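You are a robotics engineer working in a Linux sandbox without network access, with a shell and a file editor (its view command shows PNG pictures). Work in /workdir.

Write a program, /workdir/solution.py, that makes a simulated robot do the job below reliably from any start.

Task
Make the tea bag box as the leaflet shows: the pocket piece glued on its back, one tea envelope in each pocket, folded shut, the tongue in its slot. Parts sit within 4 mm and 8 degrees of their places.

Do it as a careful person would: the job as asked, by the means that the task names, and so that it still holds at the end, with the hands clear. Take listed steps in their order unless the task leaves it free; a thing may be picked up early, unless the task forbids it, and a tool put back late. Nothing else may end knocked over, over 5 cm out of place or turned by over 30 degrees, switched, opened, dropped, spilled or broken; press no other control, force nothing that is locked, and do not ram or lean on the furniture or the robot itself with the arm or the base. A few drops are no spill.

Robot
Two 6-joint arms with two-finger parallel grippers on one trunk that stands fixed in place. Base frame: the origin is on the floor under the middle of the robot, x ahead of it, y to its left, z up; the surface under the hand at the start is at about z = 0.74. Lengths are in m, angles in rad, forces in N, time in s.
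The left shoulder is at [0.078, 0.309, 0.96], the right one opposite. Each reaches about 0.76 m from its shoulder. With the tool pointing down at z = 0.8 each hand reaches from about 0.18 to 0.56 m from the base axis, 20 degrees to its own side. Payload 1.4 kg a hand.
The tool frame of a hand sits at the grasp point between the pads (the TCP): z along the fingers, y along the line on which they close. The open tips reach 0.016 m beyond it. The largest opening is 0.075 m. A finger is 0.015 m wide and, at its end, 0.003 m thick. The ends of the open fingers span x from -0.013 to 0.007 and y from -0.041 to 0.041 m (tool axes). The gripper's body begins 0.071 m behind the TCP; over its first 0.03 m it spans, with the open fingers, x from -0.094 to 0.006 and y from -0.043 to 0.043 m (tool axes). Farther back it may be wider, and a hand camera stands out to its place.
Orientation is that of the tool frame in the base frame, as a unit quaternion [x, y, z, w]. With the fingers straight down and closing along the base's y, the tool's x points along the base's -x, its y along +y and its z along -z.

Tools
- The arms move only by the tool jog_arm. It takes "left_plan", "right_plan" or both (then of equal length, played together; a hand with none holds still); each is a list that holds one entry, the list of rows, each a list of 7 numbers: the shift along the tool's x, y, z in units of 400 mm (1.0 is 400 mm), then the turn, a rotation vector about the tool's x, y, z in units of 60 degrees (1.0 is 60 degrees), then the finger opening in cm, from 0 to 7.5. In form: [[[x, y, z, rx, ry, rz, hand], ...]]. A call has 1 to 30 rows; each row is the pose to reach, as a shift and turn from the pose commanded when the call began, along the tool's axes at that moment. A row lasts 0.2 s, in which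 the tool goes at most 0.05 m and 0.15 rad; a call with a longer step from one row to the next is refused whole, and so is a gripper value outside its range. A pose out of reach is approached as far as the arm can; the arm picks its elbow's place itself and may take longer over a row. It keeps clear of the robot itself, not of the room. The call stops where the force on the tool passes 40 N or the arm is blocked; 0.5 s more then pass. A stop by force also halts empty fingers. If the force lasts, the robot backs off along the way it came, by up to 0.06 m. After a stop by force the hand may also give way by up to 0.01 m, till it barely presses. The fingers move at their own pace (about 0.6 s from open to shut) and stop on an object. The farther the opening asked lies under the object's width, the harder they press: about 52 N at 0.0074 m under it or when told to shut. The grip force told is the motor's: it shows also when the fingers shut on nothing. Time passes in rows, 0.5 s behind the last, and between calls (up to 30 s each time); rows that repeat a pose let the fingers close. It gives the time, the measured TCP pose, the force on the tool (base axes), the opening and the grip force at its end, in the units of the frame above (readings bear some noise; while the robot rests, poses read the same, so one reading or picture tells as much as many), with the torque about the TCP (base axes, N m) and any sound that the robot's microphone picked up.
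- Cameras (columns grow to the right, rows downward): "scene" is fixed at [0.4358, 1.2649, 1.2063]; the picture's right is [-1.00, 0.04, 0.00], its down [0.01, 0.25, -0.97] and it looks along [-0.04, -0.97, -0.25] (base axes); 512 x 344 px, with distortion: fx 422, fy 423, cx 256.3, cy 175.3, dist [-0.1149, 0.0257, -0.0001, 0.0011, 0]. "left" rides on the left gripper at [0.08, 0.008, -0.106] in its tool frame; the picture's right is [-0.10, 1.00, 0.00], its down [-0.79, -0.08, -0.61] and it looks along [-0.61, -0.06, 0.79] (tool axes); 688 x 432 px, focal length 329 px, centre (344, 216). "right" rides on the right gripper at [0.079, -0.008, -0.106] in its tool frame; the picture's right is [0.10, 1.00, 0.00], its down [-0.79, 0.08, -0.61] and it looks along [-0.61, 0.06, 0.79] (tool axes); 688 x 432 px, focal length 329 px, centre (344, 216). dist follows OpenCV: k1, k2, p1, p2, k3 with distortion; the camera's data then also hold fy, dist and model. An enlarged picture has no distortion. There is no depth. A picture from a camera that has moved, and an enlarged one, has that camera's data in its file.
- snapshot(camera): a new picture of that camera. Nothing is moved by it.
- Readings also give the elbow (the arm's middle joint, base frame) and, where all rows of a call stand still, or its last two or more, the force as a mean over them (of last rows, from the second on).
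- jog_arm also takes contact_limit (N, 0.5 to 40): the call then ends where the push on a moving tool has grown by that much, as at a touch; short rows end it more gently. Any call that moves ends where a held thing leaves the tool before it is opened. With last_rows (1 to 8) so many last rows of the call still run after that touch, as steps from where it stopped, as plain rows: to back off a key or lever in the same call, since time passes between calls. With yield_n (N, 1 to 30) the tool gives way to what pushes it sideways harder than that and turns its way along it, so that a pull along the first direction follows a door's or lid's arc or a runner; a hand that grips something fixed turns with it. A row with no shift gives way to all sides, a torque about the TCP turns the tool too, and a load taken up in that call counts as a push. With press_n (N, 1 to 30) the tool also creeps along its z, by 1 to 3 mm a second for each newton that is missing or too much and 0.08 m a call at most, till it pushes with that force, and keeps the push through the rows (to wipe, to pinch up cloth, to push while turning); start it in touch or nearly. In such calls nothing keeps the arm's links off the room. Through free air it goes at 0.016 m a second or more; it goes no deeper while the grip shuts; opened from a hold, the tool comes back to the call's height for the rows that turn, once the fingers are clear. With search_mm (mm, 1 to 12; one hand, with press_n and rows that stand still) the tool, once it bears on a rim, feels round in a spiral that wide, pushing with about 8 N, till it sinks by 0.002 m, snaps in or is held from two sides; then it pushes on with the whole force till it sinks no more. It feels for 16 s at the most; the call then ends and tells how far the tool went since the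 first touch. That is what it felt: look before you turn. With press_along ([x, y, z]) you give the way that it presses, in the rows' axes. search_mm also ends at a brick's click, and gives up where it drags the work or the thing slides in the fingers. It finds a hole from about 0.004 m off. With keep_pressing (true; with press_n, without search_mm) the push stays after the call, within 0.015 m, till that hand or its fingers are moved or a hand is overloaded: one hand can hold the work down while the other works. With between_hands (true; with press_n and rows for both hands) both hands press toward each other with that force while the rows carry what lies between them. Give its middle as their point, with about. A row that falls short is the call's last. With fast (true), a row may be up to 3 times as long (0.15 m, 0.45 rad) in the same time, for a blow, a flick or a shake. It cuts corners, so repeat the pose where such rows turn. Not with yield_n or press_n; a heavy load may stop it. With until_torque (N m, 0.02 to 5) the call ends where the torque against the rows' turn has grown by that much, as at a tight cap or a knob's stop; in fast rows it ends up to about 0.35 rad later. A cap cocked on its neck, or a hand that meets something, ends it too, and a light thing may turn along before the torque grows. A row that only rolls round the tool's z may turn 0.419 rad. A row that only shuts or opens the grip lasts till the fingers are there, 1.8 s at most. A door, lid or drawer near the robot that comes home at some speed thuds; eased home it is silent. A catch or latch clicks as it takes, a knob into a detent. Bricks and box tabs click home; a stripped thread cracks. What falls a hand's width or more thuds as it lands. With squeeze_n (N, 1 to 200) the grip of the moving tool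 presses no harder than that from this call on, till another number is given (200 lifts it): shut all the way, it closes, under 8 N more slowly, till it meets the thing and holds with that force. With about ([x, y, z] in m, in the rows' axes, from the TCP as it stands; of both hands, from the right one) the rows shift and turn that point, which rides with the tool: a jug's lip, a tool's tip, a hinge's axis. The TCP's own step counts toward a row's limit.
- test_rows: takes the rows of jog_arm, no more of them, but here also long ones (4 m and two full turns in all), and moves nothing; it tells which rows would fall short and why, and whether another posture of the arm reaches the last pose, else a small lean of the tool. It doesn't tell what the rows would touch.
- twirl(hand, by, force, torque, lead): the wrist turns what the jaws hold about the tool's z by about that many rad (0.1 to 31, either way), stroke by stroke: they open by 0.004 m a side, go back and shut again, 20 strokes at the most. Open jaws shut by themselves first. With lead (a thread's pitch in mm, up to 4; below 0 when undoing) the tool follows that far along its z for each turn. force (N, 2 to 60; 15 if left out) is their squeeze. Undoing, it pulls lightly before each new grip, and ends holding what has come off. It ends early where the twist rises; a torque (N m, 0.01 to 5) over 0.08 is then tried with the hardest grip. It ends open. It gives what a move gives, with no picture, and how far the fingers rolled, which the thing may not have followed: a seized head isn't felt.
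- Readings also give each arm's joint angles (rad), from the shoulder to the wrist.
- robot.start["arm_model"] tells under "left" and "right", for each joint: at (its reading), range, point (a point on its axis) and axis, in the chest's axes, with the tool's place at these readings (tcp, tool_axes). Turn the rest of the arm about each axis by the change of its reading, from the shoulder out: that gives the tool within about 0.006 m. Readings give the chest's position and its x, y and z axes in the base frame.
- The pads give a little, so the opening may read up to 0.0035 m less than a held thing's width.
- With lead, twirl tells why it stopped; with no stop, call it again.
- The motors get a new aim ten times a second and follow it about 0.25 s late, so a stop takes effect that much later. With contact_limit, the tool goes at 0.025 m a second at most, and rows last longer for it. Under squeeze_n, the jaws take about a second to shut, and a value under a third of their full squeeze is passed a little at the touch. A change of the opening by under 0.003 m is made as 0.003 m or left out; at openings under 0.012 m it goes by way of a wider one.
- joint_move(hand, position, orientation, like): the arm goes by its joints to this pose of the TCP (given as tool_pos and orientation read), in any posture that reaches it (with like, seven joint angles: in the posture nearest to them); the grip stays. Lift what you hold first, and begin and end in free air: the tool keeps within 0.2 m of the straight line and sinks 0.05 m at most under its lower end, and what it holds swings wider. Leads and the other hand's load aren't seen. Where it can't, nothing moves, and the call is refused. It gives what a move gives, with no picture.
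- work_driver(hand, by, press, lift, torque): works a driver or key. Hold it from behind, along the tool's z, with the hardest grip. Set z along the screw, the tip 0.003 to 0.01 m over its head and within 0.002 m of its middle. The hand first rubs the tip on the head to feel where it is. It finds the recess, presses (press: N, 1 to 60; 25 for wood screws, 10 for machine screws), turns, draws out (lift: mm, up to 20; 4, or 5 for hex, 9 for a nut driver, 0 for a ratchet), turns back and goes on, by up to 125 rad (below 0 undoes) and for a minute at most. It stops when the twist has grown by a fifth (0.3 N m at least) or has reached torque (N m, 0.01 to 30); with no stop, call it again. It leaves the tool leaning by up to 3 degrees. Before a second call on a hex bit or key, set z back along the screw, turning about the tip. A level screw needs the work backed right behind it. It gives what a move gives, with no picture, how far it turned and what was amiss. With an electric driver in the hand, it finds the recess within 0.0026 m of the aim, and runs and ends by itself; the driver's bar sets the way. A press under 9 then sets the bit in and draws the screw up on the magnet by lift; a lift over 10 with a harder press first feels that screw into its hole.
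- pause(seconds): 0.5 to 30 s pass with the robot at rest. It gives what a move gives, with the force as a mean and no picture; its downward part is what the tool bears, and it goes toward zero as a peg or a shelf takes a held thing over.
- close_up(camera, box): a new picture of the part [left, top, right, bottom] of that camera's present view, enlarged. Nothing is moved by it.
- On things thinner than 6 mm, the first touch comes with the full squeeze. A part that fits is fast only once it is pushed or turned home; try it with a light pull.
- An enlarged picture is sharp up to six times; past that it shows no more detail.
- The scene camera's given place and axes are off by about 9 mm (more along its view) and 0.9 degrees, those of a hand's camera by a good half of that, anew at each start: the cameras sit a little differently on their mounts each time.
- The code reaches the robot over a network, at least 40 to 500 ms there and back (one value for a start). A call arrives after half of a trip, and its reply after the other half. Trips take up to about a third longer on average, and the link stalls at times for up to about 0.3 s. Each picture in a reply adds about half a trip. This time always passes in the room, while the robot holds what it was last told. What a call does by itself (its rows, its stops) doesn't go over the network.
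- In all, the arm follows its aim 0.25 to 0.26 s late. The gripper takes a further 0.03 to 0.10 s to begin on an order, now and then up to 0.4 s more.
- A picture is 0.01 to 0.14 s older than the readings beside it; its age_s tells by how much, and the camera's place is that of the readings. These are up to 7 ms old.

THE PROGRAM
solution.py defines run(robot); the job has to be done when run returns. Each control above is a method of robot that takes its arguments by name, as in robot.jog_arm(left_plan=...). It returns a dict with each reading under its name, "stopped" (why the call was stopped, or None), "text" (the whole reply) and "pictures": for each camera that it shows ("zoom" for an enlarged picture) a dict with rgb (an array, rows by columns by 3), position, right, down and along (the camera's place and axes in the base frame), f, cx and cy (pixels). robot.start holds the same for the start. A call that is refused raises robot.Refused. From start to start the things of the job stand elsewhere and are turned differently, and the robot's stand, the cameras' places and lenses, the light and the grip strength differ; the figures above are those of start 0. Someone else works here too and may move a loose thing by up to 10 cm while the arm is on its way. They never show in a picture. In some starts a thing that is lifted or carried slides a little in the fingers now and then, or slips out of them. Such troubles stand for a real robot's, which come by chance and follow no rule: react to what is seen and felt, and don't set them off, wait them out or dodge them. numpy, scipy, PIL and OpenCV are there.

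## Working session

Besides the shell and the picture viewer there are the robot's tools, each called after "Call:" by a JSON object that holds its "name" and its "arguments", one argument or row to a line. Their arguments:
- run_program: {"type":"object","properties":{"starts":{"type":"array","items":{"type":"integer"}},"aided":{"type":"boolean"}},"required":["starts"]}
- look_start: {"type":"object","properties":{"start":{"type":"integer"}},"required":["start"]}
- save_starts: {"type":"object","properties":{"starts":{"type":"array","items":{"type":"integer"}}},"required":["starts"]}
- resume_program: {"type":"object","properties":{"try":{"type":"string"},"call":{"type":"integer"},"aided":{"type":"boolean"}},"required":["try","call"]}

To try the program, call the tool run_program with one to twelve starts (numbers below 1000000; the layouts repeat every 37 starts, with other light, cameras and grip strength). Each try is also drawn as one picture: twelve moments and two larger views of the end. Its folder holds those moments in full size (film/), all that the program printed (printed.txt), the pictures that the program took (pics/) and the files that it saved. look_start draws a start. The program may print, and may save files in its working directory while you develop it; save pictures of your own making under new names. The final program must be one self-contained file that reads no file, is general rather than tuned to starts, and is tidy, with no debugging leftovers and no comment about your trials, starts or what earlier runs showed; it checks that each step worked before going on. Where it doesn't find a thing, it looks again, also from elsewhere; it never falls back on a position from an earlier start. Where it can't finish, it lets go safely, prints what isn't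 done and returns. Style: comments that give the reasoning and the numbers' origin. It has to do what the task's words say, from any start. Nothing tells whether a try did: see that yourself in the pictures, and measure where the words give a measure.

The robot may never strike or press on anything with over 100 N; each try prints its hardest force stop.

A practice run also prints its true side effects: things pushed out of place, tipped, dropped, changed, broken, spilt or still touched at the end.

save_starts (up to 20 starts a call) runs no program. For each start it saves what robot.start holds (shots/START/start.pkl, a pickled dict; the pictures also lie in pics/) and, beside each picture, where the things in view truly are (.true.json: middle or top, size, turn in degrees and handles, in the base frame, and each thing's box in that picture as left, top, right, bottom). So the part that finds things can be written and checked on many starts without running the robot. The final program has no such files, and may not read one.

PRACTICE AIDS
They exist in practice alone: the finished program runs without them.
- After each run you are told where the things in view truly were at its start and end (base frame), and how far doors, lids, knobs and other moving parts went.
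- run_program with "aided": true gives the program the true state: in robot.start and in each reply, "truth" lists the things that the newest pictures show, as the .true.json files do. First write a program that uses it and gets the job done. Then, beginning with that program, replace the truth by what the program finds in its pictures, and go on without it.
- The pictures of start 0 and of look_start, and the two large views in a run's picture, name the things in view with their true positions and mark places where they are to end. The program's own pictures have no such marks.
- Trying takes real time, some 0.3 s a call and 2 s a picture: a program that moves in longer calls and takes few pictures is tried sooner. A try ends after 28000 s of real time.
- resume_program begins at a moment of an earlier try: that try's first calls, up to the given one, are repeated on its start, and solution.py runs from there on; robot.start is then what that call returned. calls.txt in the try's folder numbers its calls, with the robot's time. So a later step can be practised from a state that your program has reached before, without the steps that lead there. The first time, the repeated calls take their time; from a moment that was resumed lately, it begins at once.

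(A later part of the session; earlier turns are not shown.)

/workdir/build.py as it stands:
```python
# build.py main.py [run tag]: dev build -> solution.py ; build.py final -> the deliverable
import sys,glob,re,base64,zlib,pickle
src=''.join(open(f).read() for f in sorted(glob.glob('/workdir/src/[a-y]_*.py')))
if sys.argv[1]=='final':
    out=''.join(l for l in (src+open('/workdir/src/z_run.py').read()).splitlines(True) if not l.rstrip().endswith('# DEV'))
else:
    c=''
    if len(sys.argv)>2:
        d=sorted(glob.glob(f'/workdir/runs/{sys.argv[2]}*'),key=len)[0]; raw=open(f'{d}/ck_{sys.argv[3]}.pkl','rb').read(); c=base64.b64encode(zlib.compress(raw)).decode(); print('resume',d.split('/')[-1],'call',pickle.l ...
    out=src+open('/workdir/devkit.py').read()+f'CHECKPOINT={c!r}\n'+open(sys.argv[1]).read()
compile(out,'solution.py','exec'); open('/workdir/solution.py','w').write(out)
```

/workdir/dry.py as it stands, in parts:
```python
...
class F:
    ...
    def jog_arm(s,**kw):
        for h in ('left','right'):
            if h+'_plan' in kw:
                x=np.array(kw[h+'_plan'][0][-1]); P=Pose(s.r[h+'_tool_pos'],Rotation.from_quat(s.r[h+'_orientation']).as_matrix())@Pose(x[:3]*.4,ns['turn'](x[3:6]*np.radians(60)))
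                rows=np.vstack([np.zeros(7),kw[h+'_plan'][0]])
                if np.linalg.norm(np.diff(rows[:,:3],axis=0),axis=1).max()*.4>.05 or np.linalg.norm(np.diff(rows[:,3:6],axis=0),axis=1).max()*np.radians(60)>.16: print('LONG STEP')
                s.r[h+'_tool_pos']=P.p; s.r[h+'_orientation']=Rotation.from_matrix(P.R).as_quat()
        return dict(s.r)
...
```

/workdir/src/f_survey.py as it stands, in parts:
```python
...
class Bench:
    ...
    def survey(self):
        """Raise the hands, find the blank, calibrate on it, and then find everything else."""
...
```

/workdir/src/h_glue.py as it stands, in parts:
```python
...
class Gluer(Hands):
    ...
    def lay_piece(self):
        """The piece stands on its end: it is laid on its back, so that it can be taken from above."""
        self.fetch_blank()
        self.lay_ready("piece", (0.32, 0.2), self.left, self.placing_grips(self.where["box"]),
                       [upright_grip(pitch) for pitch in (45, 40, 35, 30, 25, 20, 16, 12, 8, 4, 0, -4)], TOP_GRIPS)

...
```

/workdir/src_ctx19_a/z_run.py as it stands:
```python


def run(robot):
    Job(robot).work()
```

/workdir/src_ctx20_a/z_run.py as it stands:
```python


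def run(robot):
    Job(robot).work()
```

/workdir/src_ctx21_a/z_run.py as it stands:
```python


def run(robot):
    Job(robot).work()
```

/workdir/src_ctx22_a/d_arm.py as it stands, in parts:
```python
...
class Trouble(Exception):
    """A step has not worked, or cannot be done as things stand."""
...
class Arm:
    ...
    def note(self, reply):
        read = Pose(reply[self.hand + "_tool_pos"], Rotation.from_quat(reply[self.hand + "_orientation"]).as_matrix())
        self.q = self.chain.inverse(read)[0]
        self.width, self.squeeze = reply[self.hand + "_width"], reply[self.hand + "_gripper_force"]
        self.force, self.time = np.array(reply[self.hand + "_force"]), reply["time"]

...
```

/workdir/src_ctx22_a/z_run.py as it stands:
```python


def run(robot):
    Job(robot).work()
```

```bash
cd /workdir && grep -n "^HANDLING" -B4 -A2 final_v1.py | cut -c1-200; grep -n "def close_on" -A12 final_v1.py | cut -c1-170; sed -n '120,131p' runs/134_start33/calls.txt | tr '\n' ';'; for f in runs/132_start*/out.txt; do grep -hE "shut on (piece|box)" $f; done | awk '{print $6, $7*1000, $8}' | awk '$1<71.9' | sort -k1,1n | awk '{printf "%.1f/%.1f/%.1f ", $1,$2,$3}'
```

```text
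1292-# ------------------------------------------------------------------------------------------------
1293-# For each thing: its parts with their colours, the limit on the squeeze (N; light, since card buckles), its width and
1294-# how far under that the fingers are told to shut (mm). The limit is passed at the touch, at times by enough to crack
1295-# the pockets, which bear some 17 N: so the opening is itself only as narrow as the squeeze needs, at 7 N a mm.
1296:HANDLING = {"piece": ([(PIECE, "card")], 7, 68.9, 0.8), "box": ([(BOX, "card")], 7, 68.9, 0.8),
1297-            "bottle": ([(BOTTLE, "pale"), (NOZZLE, "green"), (BAND, "green")], 28, 30, 5.9),
1298-            **{colour: ([(ENVELOPE, colour)], 5, 56.4, 2.2) for colour in ORDER}}
1381:    def close_on(self, arm, name):
1382-        """The fingers end up to 1 mm from the opening asked, and make no small steps: if they have stopped short, they
1383-        have to open and shut again. If they feel nothing well inside the width, the card has given, by 2.4 mm (measured)."""
1384-        _, squeeze, width, under = HANDLING[name]
1385-        given, short = 0, 0
1386-        while given < 5 and short < 14:
1387-            arm.fingers((width - given - under - np.clip(0.1 * (short - 2), 0, 0.2)) / 10, squeeze_n=squeeze)
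1388-            if arm.squeeze > (0.75 * squeeze if short < 2 else 3):
1389-                break
1390-            given, short = (given + 2.4, 0) if arm.squeeze < 1 and arm.width / MM < width - given - 0.55 else (given, short + 1)
1391-            arm.fingers(7.5)
1392-        if not arm.gripping or not -4 < arm.width / MM - width + given < 3:
1393-            raise Trouble(f"the fingers have missed the {name}")
120 168.9 s snapshot;121 170.0 s jog_arm;122 170.9 s jog_arm;123 171.9 s jog_arm;124 172.9 s jog_arm;125 173.9 s jog_arm;126 174.9 s jog_arm;127 175.9 s jog_arm;128 177.6 s jog_arm;129 178.5 s jog_arm;130 179.9 s jog_arm;131 187.7 s jog_arm;64.6/68.2/5.2 64.6/68.0/7.5 64.7/68.3/3.9 64.7/68.3/4.3 64.7/68.3/4.0 64.7/68.3/4.1 64.7/68.3/4.0 64.7/68.3/3.8 64.8/68.0/8.1 64.9/66.8/8.0 64.9/67.6/9.1 64.9/67.7/7.7 64.9/65.9/8.0 64.9/66.2/7.0 64.9/66.4/7.8 64.9/67.9/8.2 64.9/68.0/7.3 65.0/67.8/9.5 65.0/68.0/8.5 65.0/67.8/8.0 65.0/67.9/8.0 65.0/68.0/5.4 65.0/67.1/6.5 65.0/67.8/8.5 65.0/67.0/8.0 65.0/68.2/6.0 65.0/67.8/7.7 65.0/67.9/7.0 65.1/67.1/6.9 65.1/67.6/7.4 65.1/68.0/8.0 65.1/67.8/7.7 65.1/67.8/9.0 65.1/67.0/7.5 65.1/68.0/5.7 65.1/67.9/7.7 65.1/68.0/7.6 65.2/67.1/7.4 65.2/67.9/8.4 65.2/67.9/5.9 65.2/67.9/7.9 65.2/68.3/4.2 65.3/67.9/6.8 65.3/68.2/6.9 65.9/68.3/3.7 66.0/67.9/7.5 66.0/67.9/7.5 66.0/68.2/5.8 66.1/68.0/5.3 66.1/68.0/6.9 66.1/67.6/8.1 66.2/68.0/8.6 67.5/67.9/6.2 67.5/68.0/7.2 67.6/67.3/16.0 67.6/68.2/4.1 67.7/68.0/7.0 67.8/67.7/9.6 67.9/67.8/5.1 68.5/68.3/4.3 68.7/68.4/2.8 68.7/68.4/3.2 68.8/68.4/3.6 68.8/69.2/0.0 68.8/69.2/0.6 68.8/69.2/0.6 68.8/68.6/2.9 68.8/68.5/3.3 68.8/68.5/3.6 68.8/68.8/3.3 68.8/68.5/2.9 68.8/68.5/3.0 68.8/69.1/0.1 68.8/69.1/0.6 68.9/68.0/0.5 68.9/68.2/0.9 68.9/68.4/2.9 68.9/68.5/2.6 68.9/68.5/2.6 68.9/68.5/2.7 68.9/68.5/2.9 68.9/68.5/3.2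 68.9/68.5/3.3 68.9/68.5/3.5 68.9/69.1/0.1 68.9/69.1/1.2 68.9/69.2/0.3 69.0/68.0/0.1 69.0/68.2/0.6 69.0/68.4/2.0 69.0/68.4/2.5 69.0/68.4/2.6 69.0/68.6/2.8 69.0/68.0/0.1 69.0/68.0/0.2 69.0/68.6/3.2 69.0/68.6/3.2 69.0/68.3/2.5 69.1/68.6/2.0 69.1/68.6/2.7 69.2/68.6/2.3 69.2/68.6/2.6 69.2/68.6/2.8 69.2/68.6/3.1 
```

```bash
cd /workdir && for r in 132_start23 132_start28 132_start116 132_start120 132_start59 132_start62 132_start27; do echo $r; grep -E "shut on (piece|box)" runs/$r/out.txt | awk '$6==72{printf "| "} $6!=72 {printf "%.1f/%.1f/%s ", $6,$7*1000,$8} END{print ""}'; done; for r in runs/129_* runs/130_* runs/128_* runs/127_* runs/126_* runs/125_*; do echo $r; tail -n +1 $r/out.txt | cut -c1-100 | awk '{$1="";$2=""; printf "%s;", $0}' | cut -c1-420; echo; done 2>/dev/null; sed -n '/^def main/,$p' runs/130_*/solution.py | head -30
```

```text
132_start23
| 68.8/69.2/0.6 66.1/68.0/6.9 | 68.8/69.2/0.0 66.2/68.0/8.6 | 68.8/69.2/0.6 66.1/68.0/5.3 | 68.8/68.4/3.6 64.8/68.0/8.1 | 68.7/68.4/3.2 64.9/67.6/9.1 | 68.7/68.4/2.8 65.0/68.0/8.5 
132_start28
| 69.0/68.6/2.8 65.2/67.1/7.4 | 69.0/68.4/2.5 65.0/67.1/6.5 | 69.0/68.2/0.6 65.1/67.1/6.9 | 68.9/68.2/0.9 65.0/67.0/8.0 | 68.9/68.0/0.5 64.9/66.8/8.0 | 69.0/68.0/0.1 64.9/66.4/7.8 
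132_start116
| 69.0/68.6/3.2 65.1/68.0/5.7 | 69.0/68.6/3.2 65.1/67.0/7.5 | 69.0/68.0/0.2 64.9/65.9/8.0 | 69.0/68.0/0.1 64.9/66.2/7.0 
132_start120
| 68.9/68.4/2.9 64.9/68.0/7.3 | 69.0/68.4/2.0 65.1/67.6/7.4 | 68.9/69.2/0.3 66.1/67.6/8.1 | 69.0/68.4/2.6 65.0/68.0/5.4 
132_start59
| 68.9/69.1/1.2 65.9/68.3/3.7 64.7/68.3/3.8 64.7/68.3/4.0 64.7/68.3/4.0 | 68.9/68.5/3.3 65.0/67.8/8.0 | 68.9/69.1/0.1 66.0/67.9/7.5 | 68.9/68.5/2.9 65.0/67.8/7.7 
132_start62
| 68.9/68.5/2.6 65.1/67.8/7.7 | 67.6/68.2/4.1 64.6/68.2/5.2 | 68.9/68.5/2.6 65.1/67.8/9.0 | 67.9/67.8/5.1 
132_start27
| 69.0/68.3/2.5 64.9/67.7/7.7 
runs/129_start26
  71.9/0.1 68.6/3.1 68.0/6.9 74.9/0.0;  71.9/0.0 68.6/2.6 68.3/5.8 74.9/0.0;  71.9/0.0 68.6/3.2 68.0/8.7 74.9/0.0;  71.9/0.0 69.0/0.7 68.0/7.8 74.9/0.1;  71.9/0.0 68.6/3.0 68.3/4.9 74.9/0.0;  71.9/0.0 69.0/0.6 68.0/8.0 74.9/0.1;  71.9/0.0 68.6/3.2 68.0/7.9 74.9/0.0;  71.9/0.0 68.6/2.8 68.0/5.4 74.9/0.0;  71.9/0.0 68.6/3.2 67.7/8.9 74.9/0.1;  71.9/0.0 68.6/2.5 68.0/6.5 74.9/0.0;  71.9/0.0 69.0/0.1 68.0/8.3 74.9/0.1;  

runs/130_start79
  7 68.6/2.8 68.0/6.0;  7 68.6/2.9 68.0/5.2;  7 68.6/2.9 68.3/4.5;  7 68.6/2.3 67.8/5.5;  7 68.3/2.4 67.5/7.7;  7 68.3/2.1 68.0/4.0;  7 68.3/2.5 67.2/7.1;  !! ['stopped in row 2 (left hand): the held thing left the tool; the commanded pose is;  7 68.3/1.6 66.4/3.0;  7 68.0/0.0 65.5/8.9;  7 67.5/0.1 67.5/0.1;  7 67.5/0.1 67.5/0.0;  7 70.6/0.0 65.5/9.3;  7 70.6/0.1 65.5/9.3;  7 70.6/0.2 65.5/9.3;  7 67.5/0.0 67.5/0.1; 

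runs/128_start26
  6.81 68.6 0.0 [ 0. 0.4 -0.1] piece=[402. 411. 792.]/-102.0/90 [[0.078, 0.089, 0.036]];  7.5 74.9 0.2 [-0.2 0.8 0.4] piece=[402. 411. 792.]/-102.0/90 [[0.078, 0.089, 0.036]];  6.9 69.6 0.0 [ 0. 0. -0.2] piece=[402. 411. 792.]/-102.0/90 [[0.078, 0.089, 0.036]];  6.6 65.7 0.1 [-0.7 0.2 0.6] piece=[402. 411. 792.]/-102.0/90 [[0.078, 0.089, 0.036]];  6.3 64.4 7.6 [-0.7 0.5 0.4] piece=[402. 411. 792.]/-102.0/90 [[0.078, 

runs/127_start26
  6.9 69.0 0.2 [ 0.6 0.4 -0.1] piece=[402. 411. 793.]/-102.0/90;  6.9 69.0 0.7 [-0.6 0.9 0. ] piece=[402. 411. 793.]/-102.0/90;  6.9 69.0 0.3 [-0.7 0.1 0. ] piece=[402. 411. 793.]/-102.0/90;  6.6 68.0 7.2 [ 0.4 -0.6 -0.4] piece=[402. 411. 792.]/-102.0/90;  6.6 68.0 7.2 [ 0.4 -0.1 0.1] piece=[402. 411. 792.]/-102.0/90;  6.6 68.0 7.1 [ 0.2 -1.1 0.3] piece=[402. 411. 792.]/-102.0/90;  6.3 68.0 7.6 [-0.2 -0.8 -0.2] piece

runs/126_start26
  [{'name': 'tea bag box', 'centre': [0.529, 0.104, 0.741], 'size': [0.08, 0.092, 0.002], 'y;  end cpu 0.5597;

runs/125_start26
  0.0749 0.0;  6.81 68.6 0.1 [-0.4 -0.1 -1. ];  6.81 68.6 0.0 [ 0. 0.4 -0.1];  6.81 68.6 0.0 [-0.4 0.4 0.4];  7.5 74.9 0.0 [0.8 0.6 0.1];  7.5 74.9 0.1 [ 0.2 -0.3 -0.4];  7.5 74.9 0.0 [-0.2 -0.3 0.2];  6.81 69.6 0.1 [ 0.2 -0.5 0.6];  6.81 69.6 0.1 [0. 0.4 0.4];  6.81 69.6 0.1 [-0.3 0. 0.1];  7.5 74.9 0.1 [ 0.4 -0.2 0.6];  7.5 74.9 0.1 [-0.1 0.5 0.2];  7.5 74.9 0.0 [-0.1 1.3 0. ];  6.8 69.0 0.1 [-0.2 0.2 0.4];  6.8 69

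def main(job):
    r=job.robot
    rows=lambda cm,n=2:[[[0,0,0,0,0,0,cm]]*n]
    for lim in (7,7.9,9,11):
      for rep in range(20 if lim<8 else 10):
        out=[]
        for cm in (7.2,6.895,6.59,7.5):
            x=r.jog_arm(left_plan=rows(cm),squeeze_n=lim)
            out.append('%.1f/%.1f'%(x['left_width']*1000,x['left_gripper_force']))
        note(lim,*out[1:3])
```

```bash
cd /workdir && cat > m3.py <<'E'
def main(job):
    job.survey()
    def close_on(arm, name):
        r = job.robot
        rows = lambda cm, n=2: [[[0, 0, 0, 0, 0, 0, cm]] * n]
        key = arm.hand
        for lim, top, low, n in ((200, 7.2, 6.85, 10), (200, 7.13, 6.81, 12), (200, 7.1, 6.78, 12), (7, 7.1, 6.78, 12), (200, 7.07, 6.75, 10)):
            out = []
            for rep in range(n):
                r.jog_arm(**{key + "_plan": rows(7.5)}, squeeze_n=200)
                a = r.jog_arm(**{key + "_plan": rows(top)}, squeeze_n=lim)
                x = r.jog_arm(**{key + "_plan": rows(low, 3)}, squeeze_n=lim)
                out.append('%.1f>%.1f/%.1f' % (a[key + '_width'] * 1000, x[key + '_width'] * 1000, x[key + '_gripper_force']))
            note("EXP", lim, low, *out)
        raise Trouble("done")
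    job.close_on = close_on
    try: job.lay_piece()
    except Trouble as t: note("TROUBLE", t)
E
python3 build.py m3.py
```

```text
(no output)
```

Call:
{"name": "run_program", "arguments": {
  "starts": [33,116,28]
}}

```text
start 33: the program ran to its end; ended at 359 s after 293 calls; force stops 0; side effects: cozy pockets broken; picture: runs/135_start33/film.png
truly, at the start (base frame, m): tea bag box middle [0.417, 0.05, 0.741], turned 156.0 degrees; pleated pocket piece middle [0.337, 0.365, 0.792], turned -117.0 degrees; tea envelope middle [0.487, -0.163, 0.782], turned -97.0 degrees; tea envelope middle [0.308, -0.142, 0.782], turned -97.0 degrees; tea envelope middle [0.397, -0.152, 0.782], turned -97.0 degrees; sachet board middle [0.397, -0.152, 0.753], turned -97.0 degrees; tea bag box tongue middle [0.367, -0.06, 0.741], turned to 0.0 degrees (shut 90.0, open 0.0); tea bag box flap middle [0.375, -0.042, 0.741], turned to 0.0 degrees (shut 90.0, open 0.0); tea bag box top middle [0.39, -0.01, 0.741], turned to 0.0 degrees (shut 90.0, open 0.0); tea bag box bottom middle [0.444, 0.109, 0.741], turned to 0.0 degrees (shut 90.0, open 0.0); craft glue middle [0.464, 0.299, 0.814], turned -117.0 degrees; tea bag box front middle [0.47, 0.167, 0.741], turned to 0.0 degrees (shut 90.0, open 0.0); glue board middle [0.388, 0.338, 0.765], turned -117.0 degrees
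truly, at the end (base frame, m): tea bag box middle [0.417, 0.05, 0.741], turned 156.0 degrees; pleated pocket piece middle [0.337, 0.365, 0.792], turned -117.0 degrees; tea envelope middle [0.487, -0.163, 0.782], turned -97.0 degrees; tea envelope middle [0.308, -0.142, 0.782], turned -97.0 degrees; tea envelope middle [0.397, -0.152, 0.782], turned -97.0 degrees; glue board middle [0.388, 0.338, 0.765], turned -117.0 degrees; craft glue middle [0.464, 0.299, 0.814], turned -117.0 degrees; tea bag box front middle [0.47, 0.167, 0.741], turned to 0.0 degrees (shut 90.0, open 0.0); tea bag box bottom middle [0.444, 0.109, 0.741], turned to 0.0 degrees (shut 90.0, open 0.0); sachet board middle [0.397, -0.152, 0.753], turned -97.0 degrees; linen tray middle [0.575, 0.615, 0.76], turned -90.0 degrees; tea towel middle [0.576, 0.617, 0.761], its own corners [[0.457, 0.688, 0.747], [0.457, 0.532, 0.759], [0.693, 0.546, 0.747], [0.693, 0.687, 0.747]], 32% lying open; tea bag box top middle [0.39, -0.01, 0.741], turned to 0.0 degrees (shut 90.0, open 0.0); tea bag box tongue middle [0.367, -0.06, 0.741], turned to 0.0 degrees (shut 90.0, open 0.0); tea bag box flap middle [0.375, -0.042, 0.741], turned to 0.0 degrees (shut 90.0, open 0.0)
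truly, parts that move: tea bag box tongue turns from 90 (shut) to 0 (open) degrees: 0 at the start, 0 to 0 on the way, 0 at the end; tea bag box flap turns from 90 (shut) to 0 (open) degrees: 0 at the start, 0 to 0 on the way, 0 at the end; tea bag box top turns from 90 (shut) to 0 (open) degrees: 0 at the start, 0 to 0 on the way, 0 at the end; tea bag box bottom turns from 90 (shut) to 0 (open) degrees: 0 at the start, 0 to 0 on the way, 0 at the end; tea bag box front turns from 90 (shut) to 0 (open) degrees: 0 at the start, 0 to 0 on the way, 0 at the end

start 116: the program ran to its end; ended at 433 s after 318 calls; force stops 0; side effects: cozy pockets broken; picture: runs/135_start116/film.png
truly, at the start (base frame, m): tea bag box middle [0.425, 0.023, 0.741], turned -64.0 degrees; pleated pocket piece middle [0.398, 0.274, 0.792], turned -96.0 degrees; tea envelope middle [0.514, -0.204, 0.782], turned -80.0 degrees; tea envelope middle [0.337, -0.236, 0.782], turned -80.0 degrees; tea envelope middle [0.426, -0.22, 0.782], turned -80.0 degrees; tea bag box bottom middle [0.367, -0.006, 0.741], turned to 0.0 degrees (shut 90.0, open 0.0); tea bag box front middle [0.31, -0.033, 0.741], turned to 0.0 degrees (shut 90.0, open 0.0); sachet board middle [0.426, -0.22, 0.753], turned -80.0 degrees; tea bag box top middle [0.485, 0.052, 0.741], turned to 0.0 degrees (shut 90.0, open 0.0); tea bag box flap middle [0.516, 0.067, 0.741], turned to 0.0 degrees (shut 90.0, open 0.0); craft glue middle [0.54, 0.259, 0.814], turned -96.0 degrees; tea bag box tongue middle [0.533, 0.076, 0.741], turned to 0.0 degrees (shut 90.0, open 0.0); glue board middle [0.456, 0.268, 0.765], turned -96.0 degrees; leaflet middle [0.702, -0.046, 0.873], turned -91.0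 degrees
truly, at the end (base frame, m): tea bag box middle [0.425, 0.023, 0.741], turned -64.0 degrees; pleated pocket piece middle [0.398, 0.274, 0.792], turned -97.0 degrees; tea envelope middle [0.514, -0.204, 0.782], turned -80.0 degrees; tea envelope middle [0.337, -0.236, 0.782], turned -80.0 degrees; tea envelope middle [0.426, -0.22, 0.782], turned -80.0 degrees; glue board middle [0.456, 0.268, 0.765], turned -96.0 degrees; craft glue middle [0.54, 0.259, 0.814], turned -96.0 degrees; tea bag box top middle [0.485, 0.052, 0.741], turned to 0.0 degrees (shut 90.0, open 0.0); tea bag box flap middle [0.516, 0.067, 0.741], turned to 0.0 degrees (shut 90.0, open 0.0); tea bag box tongue middle [0.533, 0.076, 0.741], turned to 0.0 degrees (shut 90.0, open 0.0); tea bag box bottom middle [0.367, -0.006, 0.741], turned to 0.0 degrees (shut 90.0, open 0.0); tea bag box front middle [0.31, -0.033, 0.741], turned to 0.0 degrees (shut 90.0, open 0.0); sachet board middle [0.426, -0.22, 0.753], turned -80.0 degrees; linen tray middle [0.625, 0.565, 0.76], turned -90.0 degrees; tea towel middle [0.626, 0.567, 0.761], its own corners [[0.507, 0.638, 0.747], [0.507, 0.482, 0.759], [0.743, 0.496, 0.747], [0.743, 0.637, 0.747]], 32% lying open; leaflet middle [0.702, -0.046, 0.873], turned -91.0 degrees
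truly, parts that move: tea bag box bottom turns from 90 (shut) to 0 (open) degrees: 0 at the start, 0 to 0 on the way, 0 at the end; tea bag box front turns from 90 (shut) to 0 (open) degrees: 0 at the start, 0 to 0 on the way, 0 at the end; tea bag box top turns from 90 (shut) to 0 (open) degrees: 0 at the start, 0 to 0 on the way, 0 at the end; tea bag box flap turns from 90 (shut) to 0 (open) degrees: 0 at the start, 0 to 0 on the way, 0 at the end; tea bag box tongue turns from 90 (shut) to 0 (open) degrees: 0 at the start, 0 to 0 on the way, 0 at the end

start 28: the program ran to its end; ended at 468 s after 306 calls; force stops 0; side effects: cozy pockets broken; picture: runs/135_start28/film.png
truly, at the start (base frame, m): tea bag box middle [0.354, 0.057, 0.741], turned 149.0 degrees; pleated pocket piece middle [0.286, 0.406, 0.792], turned -103.0 degrees; tea envelope middle [0.423, -0.162, 0.782], turned -74.0 degrees; tea envelope middle [0.25, -0.211, 0.782], turned -74.0 degrees; tea envelope middle [0.337, -0.186, 0.782], turned -74.0 degrees; sachet board middle [0.337, -0.186, 0.753], turned -74.0 degrees; tea bag box bottom middle [0.388, 0.113, 0.741], turned to 0.0 degrees (shut 90.0, open 0.0); tea bag box front middle [0.42, 0.168, 0.741], turned to 0.0 degrees (shut 90.0, open 0.0); tea bag box tongue middle [0.293, -0.046, 0.741], turned to 0.0 degrees (shut 90.0, open 0.0); tea bag box flap middle [0.303, -0.029, 0.741], turned to 0.0 degrees (shut 90.0, open 0.0); tea bag box top middle [0.321, 0.0, 0.741], turned to 0.0 degrees (shut 90.0, open 0.0); craft glue middle [0.425, 0.375, 0.814], turned -103.0 degrees; glue board middle [0.342, 0.393, 0.765], turned -103.0 degrees; leaflet middle [0.665, 0.005, 0.873], turned -106.0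 degrees
truly, at the end (base frame, m): tea bag box middle [0.354, 0.057, 0.741], turned 149.0 degrees; pleated pocket piece middle [0.287, 0.405, 0.792], turned -103.0 degrees; tea envelope middle [0.423, -0.162, 0.782], turned -74.0 degrees; tea envelope middle [0.25, -0.211, 0.782], turned -74.0 degrees; tea envelope middle [0.337, -0.186, 0.782], turned -74.0 degrees; glue board middle [0.342, 0.393, 0.765], turned -103.0 degrees; craft glue middle [0.425, 0.375, 0.814], turned -103.0 degrees; tea bag box front middle [0.42, 0.168, 0.741], turned to 0.0 degrees (shut 90.0, open 0.0); sachet board middle [0.337, -0.186, 0.753], turned -74.0 degrees; tea bag box bottom middle [0.388, 0.113, 0.741], turned to 0.0 degrees (shut 90.0, open 0.0); tea towel middle [0.525, 0.617, 0.761], its own corners [[0.407, 0.688, 0.747], [0.407, 0.532, 0.759], [0.643, 0.546, 0.747], [0.642, 0.687, 0.747]], 32% lying open; linen tray middle [0.525, 0.615, 0.76], turned -90.0 degrees; tea bag box tongue middle [0.293, -0.046, 0.741], turned to 0.0 degrees (shut 90.0, open 0.0); tea bag box top middle [0.321, 0.0, 0.741], turned to 0.0 degrees (shut 90.0, open 0.0); tea bag box flap middle [0.303, -0.029, 0.741], turned to 0.0 degrees (shut 90.0, open 0.0)
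truly, parts that move: tea bag box bottom turns from 90 (shut) to 0 (open) degrees: 0 at the start, 0 to 0 on the way, 0 at the end; tea bag box front turns from 90 (shut) to 0 (open) degrees: 0 at the start, 0 to 0 on the way, 0 at the end; tea bag box tongue turns from 90 (shut) to 0 (open) degrees: 0 at the start, 0 to 0 on the way, 0 at the end; tea bag box flap turns from 90 (shut) to 0 (open) degrees: 0 at the start, 0 to 0 on the way, 0 at the end; tea bag box top turns from 90 (shut) to 0 (open) degrees: 0 at the start, 0 to 0 on the way, 0 at the end
```

```bash
cd /workdir; grep -h EXP runs/135_start*/out.txt | cut -d' ' -f4-; ls runs/133_start31/pics/*.png | xargs -n1 basename | awk -F_ '$1>1000' | tr '\n' ' ' | sed 's/.png//g' | cut -c1-1500
```

```text
200 6.85 72.1>68.6/3.9 71.6>67.8/8.8 71.8>67.8/8.8 71.8>67.8/8.5 71.8>67.8/8.6 71.8>67.8/9.6 71.8>67.8/9.6 71.8>67.8/9.6 71.8>67.8/9.3 71.8>67.8/9.1
200 6.81 71.0>68.6/4.0 71.6>67.8/9.6 70.7>68.6/4.2 71.6>67.8/10.0 70.7>68.6/4.6 71.6>68.3/0.0 71.0>68.0/0.0 71.0>68.0/0.1 71.0>68.0/0.1 71.0>68.0/0.1 71.0>68.0/0.1 71.0>68.0/0.0
200 6.78 71.0>68.0/0.2 71.0>68.0/0.0 71.0>68.0/0.0 71.0>68.0/0.0 71.0>68.0/0.2 71.0>68.0/0.0 71.0>68.0/0.1 71.0>68.0/0.1 71.0>68.0/0.1 71.0>68.0/0.0 71.0>68.0/0.1 71.0>68.0/0.1
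7 6.78 72.1>69.1/0.0 72.1>68.0/0.1 72.1>69.1/0.0 72.1>69.1/0.0 71.0>67.0/0.2 72.1>69.1/0.0 71.0>68.0/0.0 71.0>67.0/0.0 72.1>69.1/0.0 72.1>69.1/0.0 71.0>67.0/0.0 72.1>66.7/0.1
200 6.75 70.7>67.8/0.1 70.7>67.8/0.0 70.7>67.8/0.0 70.7>67.8/0.0 70.7>67.8/0.2 70.7>67.8/0.1 70.7>67.8/0.2 70.7>67.8/0.0 70.7>67.8/0.0 70.7>67.8/0.0
200 6.85 72.0>68.6/2.7 72.0>68.6/2.8 72.0>68.6/2.7 72.0>68.6/3.0 72.0>68.6/2.5 72.0>68.6/2.5 72.0>68.6/2.6 72.0>68.6/3.1 72.0>68.6/2.9 72.0>68.6/2.4
200 6.81 70.9>68.6/2.2 70.9>68.6/2.9 70.9>68.6/2.4 70.9>68.6/2.5 70.9>68.6/2.7 70.9>68.6/2.8 70.9>68.6/2.4 70.9>68.6/2.8 70.9>68.6/2.6 70.9>68.6/2.8 70.9>68.6/2.7 70.9>68.6/2.8
200 6.78 70.9>67.3/10.2 70.9>67.3/9.9 70.9>67.3/9.4 70.9>67.3/10.0 70.9>67.3/10.5 70.9>67.3/9.6 70.9>67.3/9.5 70.9>67.3/10.2 70.9>67.3/9.7 70.9>67.5/9.6 70.9>67.3/9.7 70.9>67.3/9.9
7 6.78 72.0>67.3/10.4 72.0>67.3/9.6 72.0>67.3/10.3 72.0>68.0/0.0 72.0>68.9/0.0 70.9>67.0/0.0 72.0>68.0/0.1 70.9>68.0/0.1 70.9>67.0/0.1 70.9>67.0/0.0 70.9>67.0/0.1 70.9>67.0/0.1
200 6.75 70.9>68.0/0.0 70.9>68.0/0.1 70.9>68.0/0.1 70.9>68.0/0.2 70.9>68.0/0.1 70.9>68.0/0.2 70.9>68.0/0.1 70.9>68.0/0.0 70.9>68.0/0.1 70.9>68.0/0.1
200 6.85 72.1>68.5/2.4 72.1>68.5/2.3 72.1>68.5/2.9 72.1>68.5/2.3 72.1>68.5/3.1 72.1>68.5/2.5 72.1>68.5/2.5 72.1>68.5/2.9 72.1>68.5/2.6 72.1>68.5/2.8
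200 6.81 71.1>68.5/2.8 71.1>68.5/2.9 71.1>68.5/3.1 71.1>68.5/3.1 71.1>68.5/3.1 71.1>68.5/3.0 71.1>68.5/2.8 71.1>68.5/2.7 71.1>68.5/2.6 71.1>68.5/2.7 71.1>68.5/3.4 71.1>68.5/3.0
200 6.78 71.6>68.3/4.6 71.1>67.5/10.2 71.1>67.5/10.4 71.1>67.5/10.2 71.1>67.5/10.0 71.6>68.3/3.8 71.1>67.5/10.4 71.1>67.5/9.7 71.1>67.3/10.6 71.1>67.5/10.2 71.1>67.5/9.4 71.1>67.5/9.8
7 6.78 72.1>68.2/0.1 72.1>68.0/0.0 72.1>68.0/0.0 71.1>67.0/0.1 71.1>67.0/0.2 71.1>67.0/0.1 71.1>67.0/0.1 71.1>67.0/0.0 71.1>67.0/0.1 71.1>67.0/0.1 71.1>67.0/0.1 71.1>67.0/0.1
200 6.75 71.1>68.0/0.1 71.1>68.0/0.0 71.1>68.0/0.1 71.1>68.0/0.1 71.1>68.0/0.0 71.1>68.0/0.2 71.1>68.0/0.1 71.1>68.0/0.0 71.1>68.0/0.1 71.1>68.0/0.1
1048_right 1049_zoom 1059_right 1108_right 1109_zoom 1119_right 1165_right 1166_zoom 1189_right 1190_zoom 1195_right 1210_right 1261_right 1275_right 1279_left 1282_right 1285_left 1288_right 1292_left 1297_right 1301_left 1304_right 1307_left 1310_right 1314_left 1325_left 1329_left 1333_right 1337_left 1340_right 1343_left 1346_right 1349_left 1352_right 1356_left 1359_right 1363_left 1366_left 1372_left 1392_left 1401_left 1404_left 1407_right 1410_left 1413_right 1418_left 1421_right 1425_right 1431_right 1452_right 1487_right 1501_right 1508_right 1536_right 1571_right 
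```

```bash
cd /workdir; ls; cat src/g_handle.py
```

```text
across.pkl
build.py
dev0.py
devkit.py
dry.py
e1.py
e10.py
e11.py
e12.py
e13.py
e14.py
e15.py
e16.py
e17.py
e18.py
e19.py
e2.py
e20.py
e21.py
e22.py
e23.py
e24.py
e25.py
e26.py
e27.py
e28.py
e29.py
e3.py
e30.py
e31.py
e4.py
e5.py
e6.py
e7.py
e8.py
e9.py
ed.py
exp
exp_grip.py
f
final_v1.py
final_v2.py
kin.py
m1.py
m1b.py
m2.py
m3.py
m30.py
m31.py
m32.py
m33.py
m34.py
m35.py
m36.py
m37.py
m38.py
m39.py
m4.py
m40.py
m41.py
m42.py
m43.py
m44.py
m45.py
m46.py
m47.py
m48.py
m5.py
m50.py
m51.py
m52.py
mont.py
o
pics
runs
s
sharp.py
shots
solution.py
src
src_ctx10_a
src_ctx11_a
src_ctx12_a
src_ctx13_a
src_ctx15_a
src_ctx16_a
src_ctx17_a
src_ctx18_a
src_ctx19_a
src_ctx20_a
src_ctx21_a
src_ctx22_a
src_ctx9_a
start0
t1.py
t10.py
t100.py
t101.py
t102.py
t103.py
t104.py
t105.py
t106.py
t107.py
t108.py
t109.py
t11.py
t110.py
t111.py
t112.py
t113.py
t114.py
t115.py
t12.py
t120.py
t121.py
t122.py
t123.py
t124.py
t125.py
t126.py
t127.py
t128.py
t129.py
t13.py
t130.py
t131.py
t132.py
t14.py
t140.py
t15.py
t16.py
t17.py
t2.py
t20.py
t21.py
t22.py
t23.py
t24.py
t25.py
t26.py
t27.py
t28.py
t29.py
t3.py
t30.py
t31.py
t32.py
t33.py
t34.py
t35.py
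t36.py
t4.py
t40.py
t41.py
t42.py
t43.py
t44.py
t45.py
t46.py
t47.py
t48.py
t49.py
t5.py
t50.py
t51.py
t52.py
t53.py
t54.py
t55.py
t56.py
t57.py
t58.py
t59.py
t6.py
t60.py
t61.py
t62.py
t63.py
t64.py
t65.py
t66.py
t67.py
t7.py
t70.py
t71.py
t72.py
t73.py
t74.py
t75.py
t76.py
t77.py
t8.py
t80.py
t81.py
t82.py
t83.py
t84.py
t85.py
t86.py
t87.py
t88.py
t89.py
t9.py
t90.py
t91.py
t92.py
t93.py
t94.py
t95.py
t96.py
t97.py
t98.py
t99.py
tk
true_off.pkl
vis0.py


# ------------------------------------------------------------------------------------------------
# Taking, carrying and laying down. A grip is the tool's pose in the thing's frame.
# ------------------------------------------------------------------------------------------------
# For each thing: its parts with their colours, the limit on the squeeze (N; light, since card buckles), its width and
# the opening that is asked first (mm). The limit is passed at a quick touch, by enough to dent or crack the pockets:
# so for them the first opening is still clear of the pleats.
HANDLING = {"piece": ([(PIECE, "card")], 7, 68.9, 72), "box": ([(BOX, "card")], 7, 68.9, 72),
            "bottle": ([(BOTTLE, "pale"), (NOZZLE, "green"), (BAND, "green")], 28, 30, 24.1),
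            **{colour: ([(ENVELOPE, colour)], 5, 56.4, 54.2) for colour in ORDER}}
SUPPORTS = ("glue board", "holder", "rack", "bars -90", "bars 0", "bars 90")        # what things stand on or in


def grip_at(part, point, yaw, pitch):
    """The pose with these angles at which a part of the tool (TOE, say) is at a point."""
    R = pointing(yaw, pitch)
    return Pose(point - R @ part, R)


def back(distance):
    return Pose(Z * -distance)


def hinged(point, degrees):
    """A turn about the y axis through a point; positive takes what lies beyond it in +x down."""
    R = about(Y, degrees)
    return Pose(point - R @ point, R)


def dotted(points):
    """Points all over the block round a thing, for telling whether it is clear of other things."""
    low, high = points.min(0), points.max(0)
    axes = [np.linspace(a, b, int((b - a) / 0.03) + 2) for a, b in zip(low, high)]
    return np.stack(np.meshgrid(*axes), -1).reshape(-1, 3)


class Hands(Bench):
    def __init__(self, robot):
        super().__init__(robot)
        self.held = {}      # the name of each thing in a hand: (the hand, its pose in the tool's frame)
        self.pictured = {}  # and the picture in which that was measured
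        self.taken_from = None      # where the last of them lay

    def clear_of(self, points, without):
        """How far points are from all other things, and from the table's near and right-hand edges."""
        inside = points[:, :2] - (self.edge, self.room.blocks["rack"][0].p[1] - 0.3)
        return min(inside.min(), self.room.gap(np.c_[points, np.zeros(len(points))], ("table", *without)))

    def grip_ease(self, arm, name, pose, grip):
        tool, near = pose @ grip, () if pose.R[2, 2] > 0.7 and name != "bottle" else SUPPORTS
        return self.room.ease(arm, [tool, tool @ back(0.06), tool.shifted(Z * 0.04)], (name, "table", *near), 0.075)

    def approach(self, arm, name, grips, gap):
        """Bring the open hand up to a thing, looking on the way, since it may have been moved. The hand
        stops short by gap of the first of the grips that is within easy reach. Returns that grip."""
        arm.opening = 7.5
        for _ in range(4):
            grip = first_good(grips, lambda g: self.grip_ease(arm, name, self.where[name], g), f"take the {name}")
            self.room.travel(arm, self.where[name] @ grip @ back(0.06))
            if self.sight(self.look(arm), name) < 0.01:
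                break
        else:
            raise Trouble(f"the {name} does not keep its place")
        for _ in range(4):
            arm.creep(self.where[name] @ grip @ back(gap), step=0.02)
            arm.settle()
            if self.sight(self.look(arm), name) > 0.015:
                raise Trouble(f"the {name} has been moved")
            miss = arm.pose.inv() @ self.where[name] @ grip @ back(gap)
            if abs(miss.p[1]) < 0.001 and np.linalg.norm(miss.p) < 0.003:
                break
        return grip

    def lies_flat(self, name):
        return self.where[name].R[2, 2] > 0.7

    def take(self, arm, name, grips):
        """Take a thing by one of these grips and lift it clear."""
        if name in ORDER and self.lies_flat(name):
            # It is only 5 mm thick, so the open fingers feel for the table on either side of it.
            grip = self.approach(arm, name, grips, 0.02)
            arm.creep((self.where[name] @ grip).shifted(Z * 0.004), step=0.008)
            arm.settle()
            if not arm.press(2, 0.012):
                raise Trouble("the fingers have not met the table")
            note("  table at", (arm.pose @ TOE)[2] / MM, arm.force)  # DEV
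            arm.go(arm.goal.shifted(Z * -0.001))
        else:
            grip = self.approach(arm, name, grips, 0.035)
            arm.creep(self.where[name] @ grip, step=0.011)
        self.close_on(arm, name)
        arm.go(arm.goal.shifted(Z * 0.03), step=0.009)

    def close_on(self, arm, name):
        """The fingers go on in steps of 3 mm, the least that they make: so they meet the thing slowly, and the limit
        on the squeeze holds. Their aim lies 1 mm under the opening for each 7 N. Card may have given by up to 5 mm."""
        _, squeeze, width, asked = HANDLING[name]
        for _ in range(6):
            arm.fingers(asked / 10, squeeze_n=squeeze)
            note("  shut on", name, asked, arm.width, arm.squeeze, arm.force)  # DEV
            if arm.squeeze > 0.65 * squeeze or arm.width / MM < width - 6:
                break
            asked = arm.width / MM - arm.squeeze / 7 - 3.05
        if not arm.gripping or not -6 < arm.width / MM - width < 3:
            raise Trouble(f"the fingers have missed the {name}")
        held, self.taken_from = arm.pose.inv() @ self.where[name], self.where[name]
        self.held[name] = (arm.hand, held.shifted(-Y * held.p[1]))      # the fingers have centred it
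        self.put(name, None)
        self.pictured.pop(name, None)
        arm.load = held @ dotted(self.whole(name))

    def marks(self, name):
        return [(shape, BOX.folded(self.angles) if shape is BOX else shape.points, colour) for shape, colour in HANDLING[name][0]]

    def whole(self, name):
        return np.concatenate([points for _, points, _ in self.marks(name)])

    def has_slid(self, name, view):
        """Whether a held thing sits otherwise than when it was last measured."""
        hand, held = self.held[name]
        arm, (shape, points, _) = self.arms[hand], self.marks(name)[0]
        if not arm.gripping:
            raise Trouble(f"the {name} has slipped out")
        return name not in self.pictured or not unmoved(self.pictured[name], view, view.silhouette(shape, held @ points, arm.mount()))

    def check_held(self, name, view=None):
        """Measure how a thing sits in the fingers now. Returns how far it has slid."""
        hand, before = self.held[name]
        arm, points = self.arms[hand], self.whole(name)
        view = view or self.look(arm)
        if not self.has_slid(name, view):
            return 0.0
        held, share = locate_held(view, self.marks(name), before)
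        note("  held", name, share, held, held.minus(before)[:3] / MM, np.degrees(held.minus(before)[3:]))  # DEV
        if share < 0.4:
            raise Trouble(f"the {name} is not to be made out in the hand")
        self.held[name], self.pictured[name], arm.load = (hand, held), view, held @ dotted(points)
        return np.linalg.norm(held @ points - before @ points, axis=1).max()

    def past(self, view, name):
        """A picture with a held thing left out."""
        for shape, points, _ in self.marks(name):
            view = view.without(shape, self.held[name][1] @ points, view.arm.mount())
        return view

    def look_past(self, name, other):
        """One picture for both a held thing and what it is brought to. Returns how far either was off."""
        view = self.look(self.arms[self.held[name][0]])
        slid = self.check_held(name, view)
        return max(slid, self.sight(self.past(view, name), other))

    def tool_for(self, name, pose):
        """The tool's pose that puts the held thing at a pose."""
        return pose @ self.held[name][1].inv()

    def let_go(self, name, pose, rise=0.06):
        """Open, note the thing at this pose and draw the hand back along its fingers."""
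        arm = self.arms[self.held.pop(name)[0]]
        arm.fingers(7.5)
        arm.load = np.zeros((0, 3))
        self.put(name, pose)
        for away in (arm.goal @ back(rise), arm.goal.shifted(Z * rise), arm.goal @ back(rise / 2)):
            if arm.room(away) > 0:
                arm.go(away, step=0.012)
                break

    def lay_down(self, name, aim, taker, next_grips, any_grips):
        """Lay a held thing on its back, on a free spot near aim where the taker can take it again by one of
        next_grips, or else by one of any_grips. If it was taken upright, the wrist can seldom turn the whole
        right angle, so the thing is set aslant on its lower edge and pressed flat, turning between the pads."""
        hand, held = self.held[name]
        arm, points = self.arms[hand], self.whole(name)
        edge, footprint = np.array([points[:, 0].max(), 0, points[:, 2].min()]), dotted(points)
        pads = TIP - Z * 0.009

        def way(flat, tilt):
            """The tool keeps its angle while the pads go down in an arc; they stop above the table."""
            start = self.tool_for(name, flat @ hinged(edge, tilt))
            arc = [start.shifted(self.tool_for(name, flat @ hinged(edge, t)) @ pads - start @ pads)
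                   for t in np.linspace(tilt, 0, 4)]
            return [p.shifted(Z * max(0, TABLE + 0.002 - (p @ np.array([TOE, HEEL]))[:, 2].min())) for p in arc]

        def ease(option):
            flat, tilt, clear = option
            poses = way(flat, tilt)
            least = min(clear / 0.012, self.room.ease(
                arm, [poses[-1], poses[0], poses[0].shifted(Z * 0.03), poses[-1] @ back(0.05)], ("table",), 0.075))
            return least if least < 0.15 else max(worth * min(1, least, max(self.grip_ease(taker, name, flat, grip) for grip in grips))
                                                  for worth, grips in ((1, next_grips), (0.3, any_grips)))

        spots = [Pose((x, y, TABLE - edge[2]), about(Z, yaw)) for x, y, yaw in
                 np.random.default_rng(0).uniform((0.22, aim[1] - 0.35, -180), (0.5, aim[1] + 0.3, 180), (7000, 3))]
        spots = [(p, self.clear_of(p @ footprint, ())) for p in spots]
        options = sorted(((p, tilt, clear) for p, clear in spots if clear > 0.005 for tilt in (5, 10, 25, 40, 50, 58, 66)),
                         key=lambda o: np.linalg.norm(o[0].p[:2] - aim) + 0.003 * o[1])
        load, arm.load = arm.load, np.zeros((0, 3))
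        try:
            flat, tilt, _ = first_good(options, ease, f"lay the {name} down")
        finally:
            arm.load = load
        note("  lay", flat, tilt)  # DEV
        self.room.travel(arm, way(flat, tilt)[0].shifted(Z * 0.03))
        self.check_held(name)
        arm.go(*way(flat, tilt), step=0.006)
        self.let_go(name, flat)
        self.sight(self.look(arm), name)

    def lay_ready(self, name, aim, taker, next_grips, standing_grips, lying_grips):
        """See to it that a thing lies where the taker can take it by one of next_grips."""
        def ease(arm, grips):
            return max(self.grip_ease(arm, name, self.where[name], grip) for grip in grips)

        for least in (0.3, 0.15):
            if name not in self.held:
                if self.lies_flat(name) and ease(taker, next_grips) > least:
                    return
                grips = lying_grips if self.lies_flat(name) else standing_grips
                arm = taker if ease(taker, grips) > 0.15 else self.room.other(taker)
                self.park(self.room.other(arm))
                self.take(arm, name, grips)
            arm = self.arms[self.held[name][0]]
            self.lay_down(name, aim, taker, next_grips, lying_grips)
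            if arm is not taker:
                self.park(arm)
```

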